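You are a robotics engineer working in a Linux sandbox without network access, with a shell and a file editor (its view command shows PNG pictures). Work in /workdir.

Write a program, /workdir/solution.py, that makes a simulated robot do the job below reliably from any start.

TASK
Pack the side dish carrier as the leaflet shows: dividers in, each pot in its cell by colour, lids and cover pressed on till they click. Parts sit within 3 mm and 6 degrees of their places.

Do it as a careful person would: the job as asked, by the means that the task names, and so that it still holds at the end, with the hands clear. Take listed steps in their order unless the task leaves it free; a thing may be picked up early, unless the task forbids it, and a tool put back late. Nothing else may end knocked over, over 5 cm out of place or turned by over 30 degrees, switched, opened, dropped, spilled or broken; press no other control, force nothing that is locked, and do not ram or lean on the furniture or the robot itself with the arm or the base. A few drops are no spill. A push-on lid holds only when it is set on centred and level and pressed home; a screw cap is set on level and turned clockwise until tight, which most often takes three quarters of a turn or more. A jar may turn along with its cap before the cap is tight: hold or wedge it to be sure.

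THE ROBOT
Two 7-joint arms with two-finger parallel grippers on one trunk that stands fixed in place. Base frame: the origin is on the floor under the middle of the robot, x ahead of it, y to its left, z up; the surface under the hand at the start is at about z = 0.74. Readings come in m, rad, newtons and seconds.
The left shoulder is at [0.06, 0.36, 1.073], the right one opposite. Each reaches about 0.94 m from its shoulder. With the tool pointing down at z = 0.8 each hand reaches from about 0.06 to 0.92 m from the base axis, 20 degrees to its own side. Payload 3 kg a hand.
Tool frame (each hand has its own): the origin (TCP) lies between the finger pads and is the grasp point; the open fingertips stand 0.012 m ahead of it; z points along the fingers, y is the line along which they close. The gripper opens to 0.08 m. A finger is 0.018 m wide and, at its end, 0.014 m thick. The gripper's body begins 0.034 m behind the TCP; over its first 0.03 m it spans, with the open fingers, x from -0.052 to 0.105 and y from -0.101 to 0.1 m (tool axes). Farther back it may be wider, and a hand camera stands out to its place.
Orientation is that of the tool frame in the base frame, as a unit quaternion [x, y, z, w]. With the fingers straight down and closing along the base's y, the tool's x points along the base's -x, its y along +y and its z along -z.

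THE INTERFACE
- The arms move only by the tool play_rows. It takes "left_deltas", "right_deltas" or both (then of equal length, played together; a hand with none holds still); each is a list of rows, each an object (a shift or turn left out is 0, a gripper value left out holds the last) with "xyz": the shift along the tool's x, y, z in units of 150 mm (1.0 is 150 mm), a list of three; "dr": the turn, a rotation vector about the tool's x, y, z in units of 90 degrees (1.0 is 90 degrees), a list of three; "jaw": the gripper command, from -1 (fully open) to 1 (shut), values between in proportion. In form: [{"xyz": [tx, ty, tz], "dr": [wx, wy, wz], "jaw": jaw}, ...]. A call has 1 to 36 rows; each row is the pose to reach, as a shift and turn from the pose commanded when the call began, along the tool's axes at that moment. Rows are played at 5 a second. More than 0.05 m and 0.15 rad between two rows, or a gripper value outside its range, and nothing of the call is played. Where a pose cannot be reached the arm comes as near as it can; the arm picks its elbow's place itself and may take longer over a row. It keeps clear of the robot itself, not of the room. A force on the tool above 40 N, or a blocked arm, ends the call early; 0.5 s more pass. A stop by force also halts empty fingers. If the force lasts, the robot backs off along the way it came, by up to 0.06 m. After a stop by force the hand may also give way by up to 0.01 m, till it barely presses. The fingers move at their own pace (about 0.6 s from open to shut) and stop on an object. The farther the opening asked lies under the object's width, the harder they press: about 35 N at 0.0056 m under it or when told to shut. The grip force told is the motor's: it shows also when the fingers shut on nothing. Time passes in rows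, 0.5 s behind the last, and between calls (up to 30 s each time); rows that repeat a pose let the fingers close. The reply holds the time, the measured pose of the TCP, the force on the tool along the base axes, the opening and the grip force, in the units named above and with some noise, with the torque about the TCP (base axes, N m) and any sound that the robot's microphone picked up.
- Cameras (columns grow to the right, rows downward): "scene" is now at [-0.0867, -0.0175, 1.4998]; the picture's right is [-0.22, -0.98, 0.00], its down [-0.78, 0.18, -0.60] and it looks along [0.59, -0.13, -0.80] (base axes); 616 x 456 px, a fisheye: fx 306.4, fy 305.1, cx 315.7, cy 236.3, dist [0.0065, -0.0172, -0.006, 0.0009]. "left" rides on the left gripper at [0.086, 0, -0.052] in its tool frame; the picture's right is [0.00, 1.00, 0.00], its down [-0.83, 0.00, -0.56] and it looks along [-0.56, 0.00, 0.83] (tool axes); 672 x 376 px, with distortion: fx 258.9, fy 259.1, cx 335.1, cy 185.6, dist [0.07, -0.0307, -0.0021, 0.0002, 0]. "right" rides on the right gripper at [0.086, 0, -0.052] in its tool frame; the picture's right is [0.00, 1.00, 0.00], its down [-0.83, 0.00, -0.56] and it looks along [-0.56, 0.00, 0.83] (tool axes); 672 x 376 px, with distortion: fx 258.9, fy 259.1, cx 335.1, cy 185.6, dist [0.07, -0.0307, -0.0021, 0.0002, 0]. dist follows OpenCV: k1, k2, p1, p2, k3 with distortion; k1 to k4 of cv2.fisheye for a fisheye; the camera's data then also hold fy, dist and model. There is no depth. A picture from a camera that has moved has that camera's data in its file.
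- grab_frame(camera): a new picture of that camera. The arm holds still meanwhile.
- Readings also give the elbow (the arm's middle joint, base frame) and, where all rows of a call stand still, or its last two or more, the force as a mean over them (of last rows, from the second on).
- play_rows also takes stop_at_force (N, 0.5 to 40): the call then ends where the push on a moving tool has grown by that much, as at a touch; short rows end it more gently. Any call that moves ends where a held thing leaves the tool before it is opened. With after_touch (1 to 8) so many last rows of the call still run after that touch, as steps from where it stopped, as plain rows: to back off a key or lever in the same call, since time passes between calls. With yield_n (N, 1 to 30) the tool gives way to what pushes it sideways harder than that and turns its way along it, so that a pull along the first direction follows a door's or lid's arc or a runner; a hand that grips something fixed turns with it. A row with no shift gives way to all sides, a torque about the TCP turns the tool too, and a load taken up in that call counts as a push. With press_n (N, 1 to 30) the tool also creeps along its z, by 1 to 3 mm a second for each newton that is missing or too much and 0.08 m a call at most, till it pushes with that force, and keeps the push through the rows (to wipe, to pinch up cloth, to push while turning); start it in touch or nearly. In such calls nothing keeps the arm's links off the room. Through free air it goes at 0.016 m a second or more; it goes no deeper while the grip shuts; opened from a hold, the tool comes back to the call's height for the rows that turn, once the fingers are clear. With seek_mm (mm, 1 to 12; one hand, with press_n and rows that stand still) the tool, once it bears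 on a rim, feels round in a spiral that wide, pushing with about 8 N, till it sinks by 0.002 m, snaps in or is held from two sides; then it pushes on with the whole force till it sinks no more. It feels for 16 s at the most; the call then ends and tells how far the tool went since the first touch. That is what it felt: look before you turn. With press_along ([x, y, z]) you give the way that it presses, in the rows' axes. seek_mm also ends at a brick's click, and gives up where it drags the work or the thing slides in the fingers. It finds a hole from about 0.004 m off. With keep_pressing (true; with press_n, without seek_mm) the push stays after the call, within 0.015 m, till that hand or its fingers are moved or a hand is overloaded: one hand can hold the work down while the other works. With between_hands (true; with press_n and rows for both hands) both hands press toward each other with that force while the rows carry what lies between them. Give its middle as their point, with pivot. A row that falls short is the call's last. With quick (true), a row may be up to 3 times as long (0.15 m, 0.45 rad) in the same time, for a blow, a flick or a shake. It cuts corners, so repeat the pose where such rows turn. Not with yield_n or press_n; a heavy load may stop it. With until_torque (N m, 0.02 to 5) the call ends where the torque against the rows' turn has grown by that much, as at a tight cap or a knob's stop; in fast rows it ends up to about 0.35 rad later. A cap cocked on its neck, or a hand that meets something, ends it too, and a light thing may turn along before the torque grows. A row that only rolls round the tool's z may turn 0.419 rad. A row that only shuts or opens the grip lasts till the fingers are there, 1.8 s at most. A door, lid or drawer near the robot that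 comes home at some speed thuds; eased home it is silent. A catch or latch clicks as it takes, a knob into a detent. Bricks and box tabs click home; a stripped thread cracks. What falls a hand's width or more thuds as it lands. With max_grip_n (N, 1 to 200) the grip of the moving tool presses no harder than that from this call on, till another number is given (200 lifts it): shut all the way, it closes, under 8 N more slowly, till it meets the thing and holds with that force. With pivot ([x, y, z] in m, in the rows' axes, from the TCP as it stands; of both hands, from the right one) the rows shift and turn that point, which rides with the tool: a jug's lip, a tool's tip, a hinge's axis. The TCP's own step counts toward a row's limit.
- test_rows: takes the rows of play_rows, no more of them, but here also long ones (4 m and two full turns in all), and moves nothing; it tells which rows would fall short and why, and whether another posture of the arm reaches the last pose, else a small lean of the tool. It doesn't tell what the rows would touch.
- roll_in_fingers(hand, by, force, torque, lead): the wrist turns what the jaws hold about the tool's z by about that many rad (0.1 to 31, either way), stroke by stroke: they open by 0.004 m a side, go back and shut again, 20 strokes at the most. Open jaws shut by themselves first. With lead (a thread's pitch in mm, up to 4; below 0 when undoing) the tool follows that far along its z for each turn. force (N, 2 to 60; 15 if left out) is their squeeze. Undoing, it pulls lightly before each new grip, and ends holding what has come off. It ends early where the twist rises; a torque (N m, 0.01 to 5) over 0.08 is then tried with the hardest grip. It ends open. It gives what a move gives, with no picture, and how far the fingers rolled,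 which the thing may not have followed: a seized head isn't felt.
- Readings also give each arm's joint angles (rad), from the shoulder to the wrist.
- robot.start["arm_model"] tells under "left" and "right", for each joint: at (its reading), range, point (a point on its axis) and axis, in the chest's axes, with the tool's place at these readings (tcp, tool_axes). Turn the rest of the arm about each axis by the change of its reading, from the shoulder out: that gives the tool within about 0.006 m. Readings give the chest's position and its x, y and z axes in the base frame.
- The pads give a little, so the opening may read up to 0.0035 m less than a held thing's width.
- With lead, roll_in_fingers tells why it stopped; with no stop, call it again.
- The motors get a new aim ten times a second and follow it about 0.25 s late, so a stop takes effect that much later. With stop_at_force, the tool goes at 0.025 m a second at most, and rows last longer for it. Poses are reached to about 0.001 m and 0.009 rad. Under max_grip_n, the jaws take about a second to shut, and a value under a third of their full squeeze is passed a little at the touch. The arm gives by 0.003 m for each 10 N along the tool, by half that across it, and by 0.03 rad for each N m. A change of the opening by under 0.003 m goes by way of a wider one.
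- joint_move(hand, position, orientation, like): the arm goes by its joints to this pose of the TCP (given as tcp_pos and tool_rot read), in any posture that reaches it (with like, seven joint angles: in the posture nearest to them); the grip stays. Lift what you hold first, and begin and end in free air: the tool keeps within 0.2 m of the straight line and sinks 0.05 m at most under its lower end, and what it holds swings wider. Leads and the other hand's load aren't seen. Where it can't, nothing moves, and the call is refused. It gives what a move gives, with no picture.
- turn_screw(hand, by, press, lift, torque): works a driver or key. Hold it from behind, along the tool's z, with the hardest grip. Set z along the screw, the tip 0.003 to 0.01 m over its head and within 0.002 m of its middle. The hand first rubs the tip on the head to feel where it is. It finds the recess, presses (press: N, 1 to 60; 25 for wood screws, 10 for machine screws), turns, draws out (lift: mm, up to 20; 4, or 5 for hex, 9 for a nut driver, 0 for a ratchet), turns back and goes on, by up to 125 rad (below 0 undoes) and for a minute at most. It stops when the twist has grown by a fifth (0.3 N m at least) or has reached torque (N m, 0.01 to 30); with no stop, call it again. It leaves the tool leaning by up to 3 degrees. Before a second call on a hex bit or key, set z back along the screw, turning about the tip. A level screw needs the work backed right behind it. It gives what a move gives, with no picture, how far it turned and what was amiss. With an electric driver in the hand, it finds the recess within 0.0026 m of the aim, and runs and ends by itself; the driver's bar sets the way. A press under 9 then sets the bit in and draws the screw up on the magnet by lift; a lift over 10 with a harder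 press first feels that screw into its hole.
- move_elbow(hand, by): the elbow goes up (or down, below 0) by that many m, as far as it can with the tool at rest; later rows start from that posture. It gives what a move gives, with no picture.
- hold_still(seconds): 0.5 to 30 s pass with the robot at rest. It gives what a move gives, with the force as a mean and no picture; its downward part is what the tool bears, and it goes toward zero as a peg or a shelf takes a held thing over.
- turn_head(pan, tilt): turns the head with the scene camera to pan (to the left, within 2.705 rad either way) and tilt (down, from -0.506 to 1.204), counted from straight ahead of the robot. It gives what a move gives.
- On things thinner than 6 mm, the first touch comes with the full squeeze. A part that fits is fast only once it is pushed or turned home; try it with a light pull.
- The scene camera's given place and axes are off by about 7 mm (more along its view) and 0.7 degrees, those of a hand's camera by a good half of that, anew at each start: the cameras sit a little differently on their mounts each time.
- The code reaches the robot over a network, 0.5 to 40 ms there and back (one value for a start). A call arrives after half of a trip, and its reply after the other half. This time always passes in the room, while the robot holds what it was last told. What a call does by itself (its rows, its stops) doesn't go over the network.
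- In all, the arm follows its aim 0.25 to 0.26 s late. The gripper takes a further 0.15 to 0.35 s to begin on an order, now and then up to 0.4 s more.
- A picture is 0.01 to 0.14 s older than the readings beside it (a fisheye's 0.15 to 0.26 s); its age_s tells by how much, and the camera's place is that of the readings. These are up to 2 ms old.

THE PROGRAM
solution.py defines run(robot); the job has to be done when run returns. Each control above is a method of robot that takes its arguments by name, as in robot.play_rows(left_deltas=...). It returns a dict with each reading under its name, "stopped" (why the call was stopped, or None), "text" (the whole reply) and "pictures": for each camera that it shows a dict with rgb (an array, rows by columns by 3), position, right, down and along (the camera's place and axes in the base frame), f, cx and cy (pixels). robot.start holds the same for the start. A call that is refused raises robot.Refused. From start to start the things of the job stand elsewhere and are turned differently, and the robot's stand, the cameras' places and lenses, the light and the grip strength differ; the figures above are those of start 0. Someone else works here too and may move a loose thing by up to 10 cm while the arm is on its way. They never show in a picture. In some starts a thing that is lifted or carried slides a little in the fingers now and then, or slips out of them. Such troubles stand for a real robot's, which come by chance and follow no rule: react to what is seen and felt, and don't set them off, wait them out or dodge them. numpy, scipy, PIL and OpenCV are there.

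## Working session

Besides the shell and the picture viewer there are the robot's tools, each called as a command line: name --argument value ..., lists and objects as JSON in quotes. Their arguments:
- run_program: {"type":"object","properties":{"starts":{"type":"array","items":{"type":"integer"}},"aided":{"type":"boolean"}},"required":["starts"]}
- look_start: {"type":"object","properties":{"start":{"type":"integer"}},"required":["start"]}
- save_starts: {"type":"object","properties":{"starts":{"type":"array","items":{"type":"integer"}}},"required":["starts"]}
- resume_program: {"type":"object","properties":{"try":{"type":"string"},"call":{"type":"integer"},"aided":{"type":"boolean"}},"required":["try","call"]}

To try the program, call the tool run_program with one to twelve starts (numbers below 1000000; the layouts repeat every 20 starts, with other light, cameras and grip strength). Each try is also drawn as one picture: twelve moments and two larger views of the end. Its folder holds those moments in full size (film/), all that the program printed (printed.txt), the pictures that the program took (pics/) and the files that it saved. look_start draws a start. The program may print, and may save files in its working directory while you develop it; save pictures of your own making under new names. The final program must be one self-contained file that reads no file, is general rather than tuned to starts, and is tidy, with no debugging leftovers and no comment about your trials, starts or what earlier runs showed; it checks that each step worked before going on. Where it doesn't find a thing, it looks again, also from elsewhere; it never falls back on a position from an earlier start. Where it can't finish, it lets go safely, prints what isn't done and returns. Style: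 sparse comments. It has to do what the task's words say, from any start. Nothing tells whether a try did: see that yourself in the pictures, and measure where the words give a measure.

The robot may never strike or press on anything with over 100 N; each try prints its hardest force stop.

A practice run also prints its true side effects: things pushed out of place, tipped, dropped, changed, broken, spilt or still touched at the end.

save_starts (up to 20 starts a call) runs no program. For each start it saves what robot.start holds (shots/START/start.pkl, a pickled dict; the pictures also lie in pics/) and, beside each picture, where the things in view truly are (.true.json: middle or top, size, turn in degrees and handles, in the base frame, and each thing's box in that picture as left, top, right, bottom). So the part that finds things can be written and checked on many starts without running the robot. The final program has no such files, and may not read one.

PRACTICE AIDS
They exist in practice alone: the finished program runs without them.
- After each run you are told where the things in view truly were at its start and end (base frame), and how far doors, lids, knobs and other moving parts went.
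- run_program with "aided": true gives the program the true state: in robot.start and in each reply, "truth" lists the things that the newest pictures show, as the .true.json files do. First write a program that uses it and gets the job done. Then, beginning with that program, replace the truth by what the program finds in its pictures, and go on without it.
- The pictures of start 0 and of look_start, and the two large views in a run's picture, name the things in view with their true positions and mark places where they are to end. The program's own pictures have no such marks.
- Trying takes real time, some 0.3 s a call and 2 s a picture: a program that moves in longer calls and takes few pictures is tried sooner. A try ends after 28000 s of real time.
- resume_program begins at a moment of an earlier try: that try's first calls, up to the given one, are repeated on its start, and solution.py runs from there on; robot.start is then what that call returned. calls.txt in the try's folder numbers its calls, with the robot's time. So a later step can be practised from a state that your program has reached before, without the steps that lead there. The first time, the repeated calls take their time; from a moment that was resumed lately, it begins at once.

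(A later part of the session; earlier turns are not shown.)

View /workdir/dev/m.png

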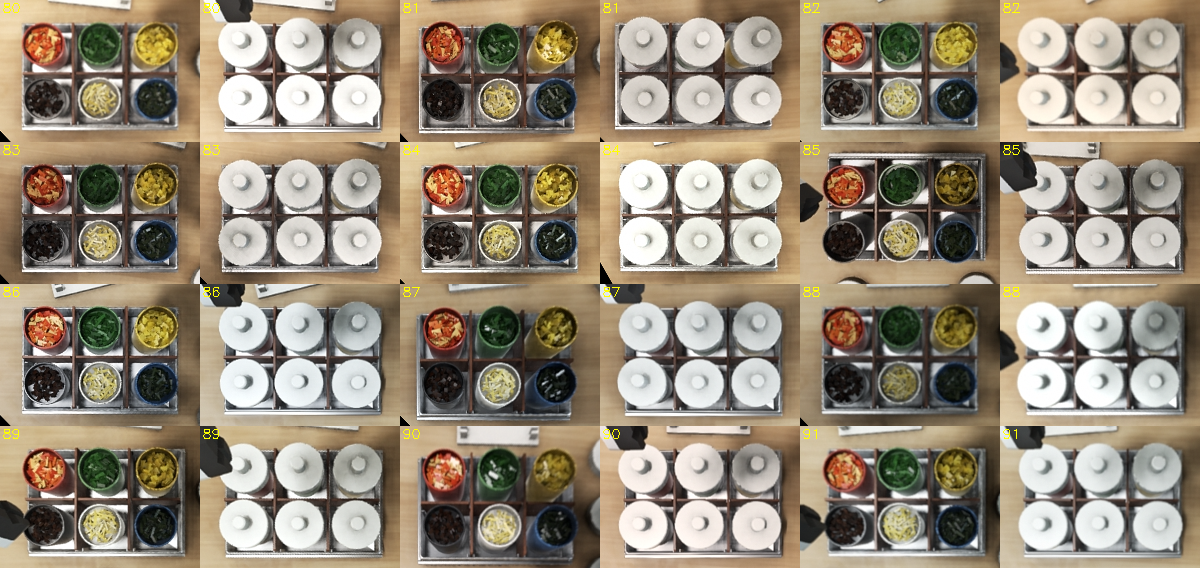

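run_program --starts '[92,93,94,95,96,97,98,99,107,111,112,118]'

```text
start 92: the program ran to its end; ended at 522 s after 331 calls; force stops 0; side effects: none; picture: runs/029_start92/film.png
truly, at the start (base frame, m): carrier pan middle [0.6, 0.033, 0.753], turned -90.0 degrees; long divider middle [0.769, 0.052, 0.762], turned -85.0 degrees; short divider middle [0.71, 0.046, 0.762], turned -85.0 degrees; short divider middle [0.739, 0.049, 0.762], turned -85.0 degrees; kimchi pot middle [0.55, 0.329, 0.763], turned 118.0 degrees; spinach pot middle [0.701, 0.23, 0.763], turned -72.0 degrees; pickled radish pot middle [0.631, 0.35, 0.763], turned -173.0 degrees; black bean pot middle [0.526, 0.237, 0.763], turned -60.0 degrees; bean sprout pot middle [0.821, 0.389, 0.763], turned 4.0 degrees; seaweed pot middle [0.615, 0.21, 0.763], turned -102.0 degrees; pot lid middle [0.432, 0.203, 0.751], turned 44.0 degrees; pot lid middle [0.463, 0.08, 0.751], turned 77.0 degrees; pot lid middle [0.453, -0.02, 0.751], turned -16.0 degrees; pot lid middle [0.548, -0.177, 0.751], turned 97.0 degrees; pot lid middle [0.65, -0.191, 0.751], turned 104.0 degrees; pot lid middle [0.778, -0.172, 0.751], turned -84.0 degrees
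truly, at the end (base frame, m): carrier pan middle [0.6, 0.033, 0.753], turned -90.0 degrees; carrier cover middle [0.6, 0.033, 0.798], turned -90.0 degrees
The carrier is packed.

start 93: the program ran to its end; ended at 528 s after 331 calls; force stops 0; side effects: none; picture: runs/029_start93/film.png
truly, at the start (base frame, m): carrier pan middle [0.447, -0.059, 0.753], turned -81.0 degrees; long divider middle [0.634, -0.048, 0.762], turned -85.0 degrees; short divider middle [0.574, -0.054, 0.762], turned -85.0 degrees; short divider middle [0.604, -0.051, 0.762], turned -85.0 degrees; kimchi pot middle [0.338, 0.242, 0.763], turned 172.0 degrees; spinach pot middle [0.599, 0.125, 0.763], turned 108.0 degrees; pickled radish pot middle [0.437, 0.222, 0.763], turned -105.0 degrees; black bean pot middle [0.315, 0.143, 0.763], turned -78.0 degrees; bean sprout pot middle [0.606, 0.231, 0.763], turned -72.0 degrees; seaweed pot middle [0.445, 0.106, 0.763], turned 95.0 degrees; pot lid middle [0.284, 0.04, 0.751], turned -110.0 degrees; pot lid middle [0.289, -0.049, 0.751], turned 87.0 degrees; pot lid middle [0.294, -0.242, 0.751], turned -152.0 degrees; pot lid middle [0.387, -0.291, 0.751], turned 102.0 degrees; pot lid middle [0.472, -0.255, 0.751], turned 77.0 degrees; pot lid middle [0.592, -0.204, 0.751], turned 94.0 degrees
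truly, at the end (base frame, m): carrier pan middle [0.447, -0.059, 0.753], turned -81.0 degrees; carrier cover middle [0.447, -0.059, 0.798], turned 99.0 degrees; brown carton right bottom flap middle [0.56, 0.74, 0.744], turned to -0.0 degrees (shut 90.0, open 0.0); brown carton back bottom flap middle [0.556, 0.775, 0.751], turned to 0.0 degrees (shut 90.0, open 0.0); red tape gun middle [0.659, 0.557, 0.769], turned 6.0 degrees
truly, parts that move: brown carton right bottom flap turns from 90 (shut) to 0 (open) degrees: -0 at the start, -0 to -0 on the way, -0 at the end; brown carton back bottom flap turns from 90 (shut) to 0 (open) degrees: 0 at the start, 0 to 0 on the way, 0 at the end
The carrier is packed.

start 94: the program ran to its end; ended at 578 s after 362 calls; force stops 0; side effects: none; picture: runs/029_start94/film.png
truly, at the start (base frame, m): carrier pan middle [0.505, -0.005, 0.753], turned -90.0 degrees; long divider middle [0.685, 0.003, 0.762], turned -74.0 degrees; short divider middle [0.627, -0.014, 0.762], turned -74.0 degrees; short divider middle [0.656, -0.005, 0.762], turned -74.0 degrees; kimchi pot middle [0.428, 0.318, 0.763], turned -155.0 degrees; spinach pot middle [0.615, 0.179, 0.763], turned 7.0 degrees; pickled radish pot middle [0.674, 0.352, 0.763], turned 108.0 degrees; black bean pot middle [0.374, 0.184, 0.763], turned 114.0 degrees; bean sprout pot middle [0.614, 0.26, 0.763], turned -18.0 degrees; seaweed pot middle [0.48, 0.21, 0.763], turned -104.0 degrees; pot lid middle [0.349, 0.092, 0.751], turned 103.0 degrees; pot lid middle [0.367, -0.01, 0.751], turned 89.0 degrees; pot lid middle [0.344, -0.133, 0.751], turned 92.0 degrees; pot lid middle [0.445, -0.188, 0.751], turned 98.0 degrees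; pot lid middle [0.53, -0.183, 0.751], turned 93.0 degrees; pot lid middle [0.672, -0.157, 0.751], turned 124.0 degrees
truly, at the end (base frame, m): carrier pan middle [0.505, -0.005, 0.753], turned -90.0 degrees; carrier cover middle [0.505, -0.005, 0.798], turned 90.0 degrees
The yellow pot sits 7 mm off in the fingers.
The lid of the yellow pot sits 12 mm off in the fingers.
Trying again: the lid of the yellow pot needs a new grip.
The carrier is packed.

start 95: the program ran to its end; ended at 536 s after 325 calls; force stops 0; side effects: none; picture: runs/029_start95/film.png
truly, at the start (base frame, m): carrier pan middle [0.493, -0.043, 0.753], turned -93.0 degrees; long divider middle [0.677, -0.071, 0.762], turned -87.0 degrees; short divider middle [0.617, -0.074, 0.762], turned -87.0 degrees; short divider middle [0.647, -0.073, 0.762], turned -87.0 degrees; kimchi pot middle [0.405, 0.286, 0.763], turned 113.0 degrees; spinach pot middle [0.656, 0.094, 0.763], turned -87.0 degrees; pickled radish pot middle [0.483, 0.218, 0.763], turned 2.0 degrees; black bean pot middle [0.4, 0.143, 0.763], turned -85.0 degrees; bean sprout pot middle [0.583, 0.247, 0.763], turned 120.0 degrees; seaweed pot middle [0.488, 0.133, 0.763], turned -71.0 degrees; pot lid middle [0.322, 0.039, 0.751], turned -125.0 degrees; pot lid middle [0.307, -0.068, 0.751], turned 167.0 degrees; pot lid middle [0.34, -0.201, 0.751], turned 96.0 degrees; pot lid middle [0.432, -0.206, 0.751], turned 82.0 degrees; pot lid middle [0.558, -0.219, 0.751], turned 170.0 degrees; pot lid middle [0.649, -0.224, 0.751], turned 167.0 degrees
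truly, at the end (base frame, m): carrier pan middle [0.493, -0.043, 0.753], turned -93.0 degrees; carrier cover middle [0.493, -0.043, 0.798], turned -94.0 degrees; brown carton right bottom flap middle [0.61, 0.74, 0.744], turned to -0.0 degrees (shut 90.0, open 0.0); brown carton back bottom flap middle [0.606, 0.775, 0.751], turned to 0.0 degrees (shut 90.0, open 0.0)
truly, parts that move: brown carton right bottom flap turns from 90 (shut) to 0 (open) degrees: -0 at the start, -0 to -0 on the way, -0 at the end; brown carton back bottom flap turns from 90 (shut) to 0 (open) degrees: 0 at the start, 0 to 0 on the way, 0 at the end
Trying again: the long divider stopped 10 mm over its seat.
The long divider sits 10 mm off in the fingers.
The carrier is packed.

start 96: the program ran to its end; ended at 571 s after 359 calls; force stops 0; side effects: none; picture: runs/029_start96/film.png
truly, at the start (base frame, m): carrier pan middle [0.605, -0.02, 0.753], turned -90.0 degrees; long divider middle [0.804, -0.066, 0.762], turned -84.0 degrees; short divider middle [0.744, -0.073, 0.762], turned -84.0 degrees; short divider middle [0.774, -0.07, 0.762], turned -84.0 degrees; kimchi pot middle [0.531, 0.366, 0.763], turned 173.0 degrees; spinach pot middle [0.746, 0.103, 0.763], turned 60.0 degrees; pickled radish pot middle [0.722, 0.344, 0.763], turned -23.0 degrees; black bean pot middle [0.498, 0.202, 0.763], turned -122.0 degrees; bean sprout pot middle [0.596, 0.263, 0.763], turned 173.0 degrees; seaweed pot middle [0.644, 0.145, 0.763], turned -12.0 degrees; pot lid middle [0.454, 0.109, 0.751], turned 77.0 degrees; pot lid middle [0.445, -0.025, 0.751], turned 86.0 degrees; pot lid middle [0.44, -0.125, 0.751], turned -151.0 degrees; pot lid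 middle [0.544, -0.202, 0.751], turned 88.0 degrees; pot lid middle [0.639, -0.183, 0.751], turned 112.0 degrees; pot lid middle [0.732, -0.234, 0.751], turned 88.0 degrees
truly, at the end (base frame, m): carrier pan middle [0.605, -0.02, 0.753], turned -90.0 degrees; carrier cover middle [0.605, -0.02, 0.798], turned 90.0 degrees
Trying again: the hand met something on its way down to the green pot.
The lid of the black pot sits 2 mm off in the fingers.
Trying again: the lid of the black pot needs a new grip.
The carrier is packed.

start 97: the program ran to its end; ended at 617 s after 367 calls; force stops 0; side effects: none; picture: runs/029_start97/film.png
truly, at the start (base frame, m): carrier pan middle [0.506, -0.074, 0.753], turned -88.0 degrees; long divider middle [0.701, -0.14, 0.762], turned -80.0 degrees; short divider middle [0.642, -0.151, 0.762], turned -80.0 degrees; short divider middle [0.672, -0.146, 0.762], turned -80.0 degrees; kimchi pot middle [0.392, 0.219, 0.763], turned -94.0 degrees; spinach pot middle [0.627, 0.096, 0.763], turned -24.0 degrees; pickled radish pot middle [0.477, 0.22, 0.763], turned -110.0 degrees; black bean pot middle [0.39, 0.126, 0.763], turned -175.0 degrees; bean sprout pot middle [0.623, 0.192, 0.763], turned -85.0 degrees; seaweed pot middle [0.531, 0.129, 0.763], turned 176.0 degrees; pot lid middle [0.327, 0.039, 0.751], turned -127.0 degrees; pot lid middle [0.369, -0.058, 0.751], turned -114.0 degrees; pot lid middle [0.363, -0.159, 0.751], turned -106.0 degrees; pot lid middle [0.416, -0.289, 0.751], turned 92.0 degrees; pot lid middle [0.511, -0.256, 0.751], turned 99.0 degrees; pot lid middle [0.626, -0.288, 0.751], turned -68.0 degrees
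truly, at the end (base frame, m): carrier pan middle [0.509, -0.071, 0.753], turned -88.0 degrees; carrier cover middle [0.509, -0.071, 0.798], turned 93.0 degrees; brown carton back bottom flap middle [0.606, 0.775, 0.751], turned to 0.0 degrees (shut 90.0, open 0.0)
truly, parts that move: brown carton back bottom flap turns from 90 (shut) to 0 (open) degrees: 0 at the start, 0 to 0 on the way, 0 at the end
Trying again: the right short divider has left the fingers.
The right short divider sits 9 mm off in the fingers.
Trying again: the blue pot is not between the fingers.
The carrier is packed.

start 98: the program ran to its end; ended at 579 s after 358 calls; force stops 0; side effects: none; picture: runs/029_start98/film.png
truly, at the start (base frame, m): carrier pan middle [0.593, -0.12, 0.753], turned -92.0 degrees; long divider middle [0.809, -0.104, 0.762], turned -91.0 degrees; short divider middle [0.749, -0.103, 0.762], turned -91.0 degrees; short divider middle [0.779, -0.104, 0.762], turned -91.0 degrees; kimchi pot middle [0.5, 0.205, 0.763], turned -113.0 degrees; spinach pot middle [0.746, 0.035, 0.763], turned 68.0 degrees; pickled radish pot middle [0.577, 0.287, 0.763], turned 77.0 degrees; black bean pot middle [0.507, 0.095, 0.763], turned -176.0 degrees; bean sprout pot middle [0.721, 0.137, 0.763], turned -134.0 degrees; seaweed pot middle [0.644, 0.033, 0.763], turned 2.0 degrees; pot lid middle [0.456, -0.009, 0.751], turned 69.0 degrees; pot lid middle [0.454, -0.133, 0.751], turned 86.0 degrees; pot lid middle [0.458, -0.216, 0.751], turned 99.0 degrees; pot lid middle [0.54, -0.318, 0.751], turned 75.0 degrees; pot lid middle [0.639, -0.317, 0.751], turned 101.0 degrees; pot lid middle [0.746, -0.235, 0.751], turned 119.0 degrees
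truly, at the end (base frame, m): carrier pan middle [0.593, -0.12, 0.753], turned -92.0 degrees; carrier cover middle [0.593, -0.12, 0.798], turned 88.0 degrees
Trying again: the hand met something on its way down to the blue pot.
The lid of the yellow pot sits 3 mm off in the fingers.
Trying again: the lid of the yellow pot needs a new grip.
The carrier is packed.

start 99: the program ran to its end; ended at 508 s after 314 calls; force stops 0; side effects: none; picture: runs/029_start99/film.png
truly, at the start (base frame, m): carrier pan middle [0.609, -0.136, 0.753], turned -88.0 degrees; long divider middle [0.782, -0.146, 0.762], turned -93.0 degrees; short divider middle [0.722, -0.142, 0.762], turned -93.0 degrees; short divider middle [0.752, -0.144, 0.762], turned -93.0 degrees; kimchi pot middle [0.532, 0.176, 0.763], turned 71.0 degrees; spinach pot middle [0.769, 0.041, 0.763], turned -112.0 degrees; pickled radish pot middle [0.631, 0.244, 0.763], turned -61.0 degrees; black bean pot middle [0.466, 0.075, 0.763], turned 121.0 degrees; bean sprout pot middle [0.761, 0.162, 0.763], turned 154.0 degrees; seaweed pot middle [0.679, 0.036, 0.763], turned 129.0 degrees; pot lid middle [0.481, -0.031, 0.751], turned 82.0 degrees; pot lid middle [0.427, -0.117, 0.751], turned 111.0 degrees; pot lid middle [0.441, -0.233, 0.751], turned 17.0 degrees; pot lid middle [0.511, -0.333, 0.751], turned 111.0 degrees; pot lid middle [0.61, -0.306, 0.751], turned 65.0 degrees; pot lid middle [0.765, -0.323, 0.751], turned 176.0 degrees
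truly, at the end (base frame, m): carrier pan middle [0.61, -0.136, 0.753], turned -88.0 degrees; carrier cover middle [0.61, -0.136, 0.798], turned 92.0 degrees
The carrier is packed.

start 107: the program ran to its end; ended at 522 s after 313 calls; force stops 0; side effects: none; picture: runs/029_start107/film.png
truly, at the start (base frame, m): carrier pan middle [0.608, -0.137, 0.753], turned -92.0 degrees; long divider middle [0.804, -0.134, 0.762], turned -86.0 degrees; short divider middle [0.745, -0.139, 0.762], turned -86.0 degrees; short divider middle [0.774, -0.137, 0.762], turned -86.0 degrees; kimchi pot middle [0.499, 0.229, 0.763], turned 132.0 degrees; spinach pot middle [0.728, 0.021, 0.763], turned -91.0 degrees; pickled radish pot middle [0.589, 0.158, 0.763], turned -78.0 degrees; black bean pot middle [0.533, 0.045, 0.763], turned 95.0 degrees; bean sprout pot middle [0.763, 0.143, 0.763], turned 2.0 degrees; seaweed pot middle [0.631, 0.03, 0.763], turned -94.0 degrees; pot lid middle [0.457, -0.067, 0.751], turned 164.0 degrees; pot lid middle [0.464, -0.164, 0.751], turned 101.0 degrees; pot lid middle [0.454, -0.26, 0.751], turned 100.0 degrees; pot lid middle [0.52, -0.369, 0.751], turned 116.0 degrees; pot lid middle [0.626, -0.38, 0.751], turned 67.0 degrees; pot lid middle [0.745, -0.326, 0.751], turned -92.0 degrees
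truly, at the end (base frame, m): carrier pan middle [0.608, -0.137, 0.753], turned -92.0 degrees; carrier cover middle [0.608, -0.137, 0.798], turned -92.0 degrees
The carrier is packed.

start 111: the program ran to its end; ended at 517 s after 314 calls; force stops 0; side effects: none; picture: runs/029_start111/film.png
truly, at the start (base frame, m): carrier pan middle [0.605, -0.184, 0.753], turned -88.0 degrees; long divider middle [0.779, -0.131, 0.762], turned -83.0 degrees; short divider middle [0.72, -0.138, 0.762], turned -83.0 degrees; short divider middle [0.75, -0.135, 0.762], turned -83.0 degrees; kimchi pot middle [0.5, 0.201, 0.763], turned -142.0 degrees; spinach pot middle [0.689, 0.022, 0.763], turned -76.0 degrees; pickled radish pot middle [0.612, 0.119, 0.763], turned -147.0 degrees; black bean pot middle [0.51, 0.0, 0.763], turned -176.0 degrees; bean sprout pot middle [0.635, 0.25, 0.763], turned -167.0 degrees; seaweed pot middle [0.606, -0.028, 0.763], turned 83.0 degrees; pot lid middle [0.475, -0.078, 0.751], turned 90.0 degrees; pot lid middle [0.458, -0.172, 0.751], turned 112.0 degrees; pot lid middle [0.454, -0.298, 0.751], turned 75.0 degrees; pot lid middle [0.535, -0.345, 0.751], turned 90.0 degrees; pot lid middle [0.61, -0.34, 0.751], turned 91.0 degrees; pot lid middle [0.764, -0.344, 0.751], turned 89.0 degrees
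truly, at the end (base frame, m): carrier pan middle [0.605, -0.184, 0.753], turned -88.0 degrees; carrier cover middle [0.605, -0.184, 0.798], turned 92.0 degrees
The carrier is packed.

start 112: the program ran to its end; ended at 522 s after 324 calls; force stops 0; side effects: none; picture: runs/029_start112/film.png
truly, at the start (base frame, m): carrier pan middle [0.6, 0.033, 0.753], turned -90.0 degrees; long divider middle [0.769, 0.052, 0.762], turned -85.0 degrees; short divider middle [0.71, 0.046, 0.762], turned -85.0 degrees; short divider middle [0.739, 0.049, 0.762], turned -85.0 degrees; kimchi pot middle [0.55, 0.329, 0.763], turned 118.0 degrees; spinach pot middle [0.701, 0.23, 0.763], turned -72.0 degrees; pickled radish pot middle [0.631, 0.35, 0.763], turned -173.0 degrees; black bean pot middle [0.526, 0.237, 0.763], turned -60.0 degrees; bean sprout pot middle [0.821, 0.389, 0.763], turned 4.0 degrees; seaweed pot middle [0.615, 0.21, 0.763], turned -102.0 degrees; pot lid middle [0.432, 0.203, 0.751], turned 44.0 degrees; pot lid middle [0.463, 0.08, 0.751], turned 77.0 degrees; pot lid middle [0.453, -0.02, 0.751], turned -16.0 degrees; pot lid middle [0.548, -0.177, 0.751], turned 97.0 degrees; pot lid middle [0.65, -0.191, 0.751], turned 104.0 degrees; pot lid middle [0.778, -0.172, 0.751], turned -84.0 degrees
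truly, at the end (base frame, m): carrier pan middle [0.6, 0.033, 0.753], turned -90.0 degrees; carrier cover middle [0.6, 0.033, 0.798], turned -90.0 degrees
Trying again: the red pot is not between the fingers.
The carrier is packed.

start 118: the program ran to its end; ended at 502 s after 313 calls; force stops 0; side effects: none; picture: runs/029_start118/film.png
truly, at the start (base frame, m): carrier pan middle [0.593, -0.12, 0.753], turned -92.0 degrees; long divider middle [0.809, -0.104, 0.762], turned -91.0 degrees; short divider middle [0.749, -0.103, 0.762], turned -91.0 degrees; short divider middle [0.779, -0.104, 0.762], turned -91.0 degrees; kimchi pot middle [0.5, 0.205, 0.763], turned -113.0 degrees; spinach pot middle [0.746, 0.035, 0.763], turned 68.0 degrees; pickled radish pot middle [0.577, 0.287, 0.763], turned 77.0 degrees; black bean pot middle [0.507, 0.095, 0.763], turned -176.0 degrees; bean sprout pot middle [0.721, 0.137, 0.763], turned -134.0 degrees; seaweed pot middle [0.644, 0.033, 0.763], turned 2.0 degrees; pot lid middle [0.456, -0.009, 0.751], turned 69.0 degrees; pot lid middle [0.454, -0.133, 0.751], turned 86.0 degrees; pot lid middle [0.458, -0.216, 0.751], turned 99.0 degrees; pot lid middle [0.54, -0.318, 0.751], turned 75.0 degrees; pot lid middle [0.639, -0.317, 0.751], turned 101.0 degrees; pot lid middle [0.746, -0.235, 0.751], turned 119.0 degrees
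truly, at the end (base frame, m): carrier pan middle [0.593, -0.12, 0.753], turned -92.0 degrees; carrier cover middle [0.593, -0.12, 0.798], turned 88.0 degrees
The carrier is packed.
```

```bash
cd /workdir/dev; python chk.py 029; cmp ../solution.py final_028.py && echo same
```

```text
92 pots@220 1.8 worst 2.2 lids@349 1.9 worst 1.8; 93 pots@216 1.6 worst 2.0 lids@328 1.9 worst 2.1; 94 pots@217 1.6 worst 1.3 lids@381 1.9 worst 1.8; 95 pots@228 1.7 worst 1.7 lids@341 1.9 worst 1.9; 96 pots@231 1.9 worst 1.3 lids@377 1.9 worst 1.6; 97 pots@279 1.8 worst 3.3 lids@387 1.8 worst 1.7; 98 pots@231 1.8 worst 1.3 lids@377 1.9 worst 1.5; 99 pots@219 1.8 worst 1.1 lids@329 1.8 worst 1.9; 107 pots@219 1.8 worst 1.3 lids@330 1.9 worst 1.9; 111 pots@221 1.7 worst 1.9 lids@330 1.9 worst 1.4; 112 pots@230 1.7 worst 1.7 lids@341 1.8 worst 1.4; 118 pots@218 1.8 worst 1.9 lids@329 1.9 worst 1.1; same
```

View /workdir/dev/m.png

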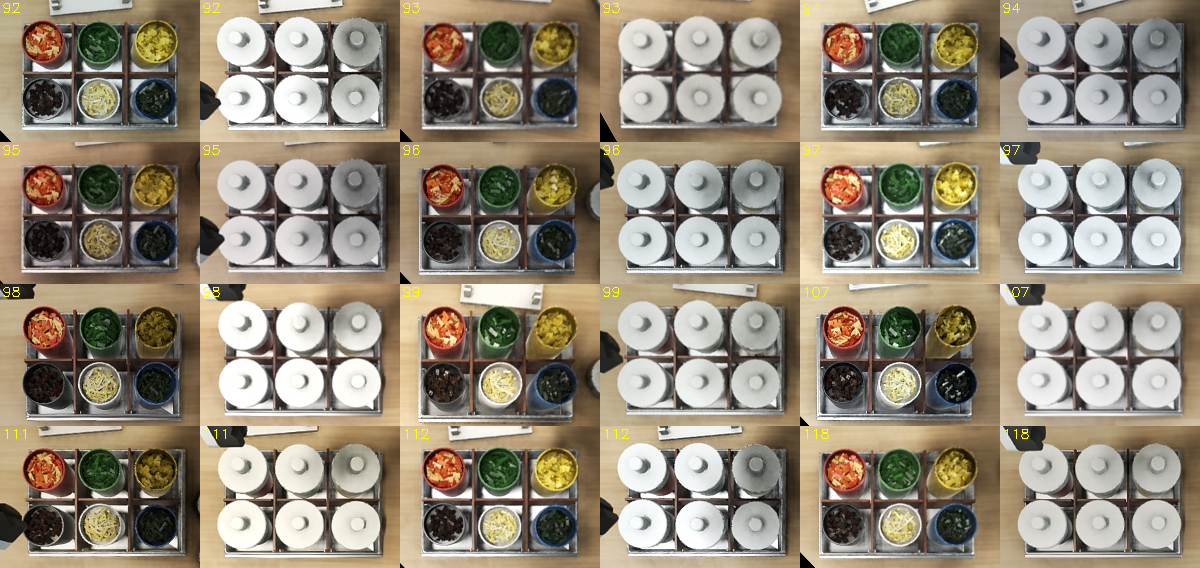

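View /workdir/runs/029_start97/film.png

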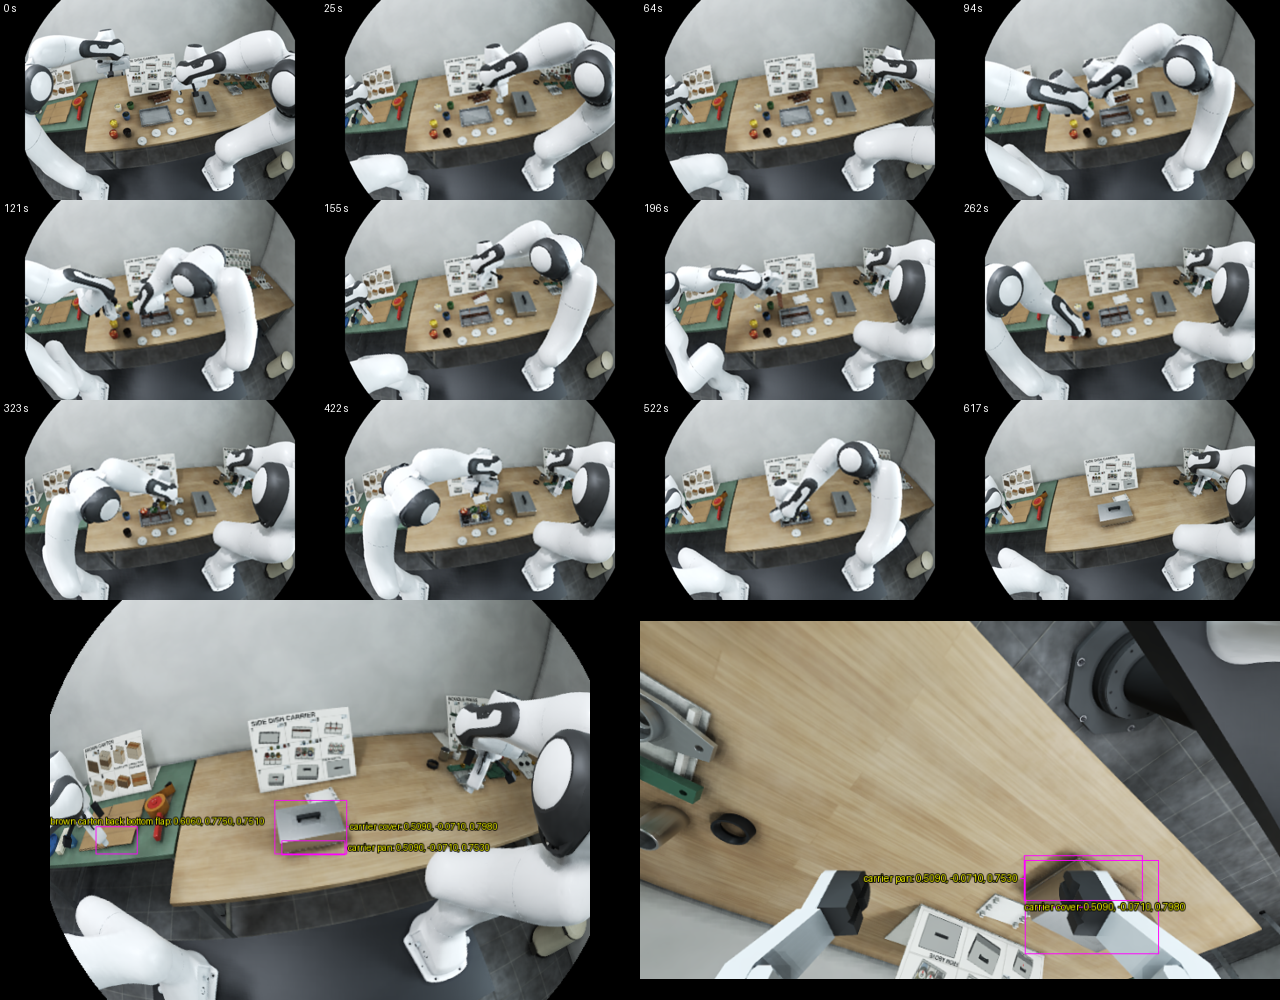

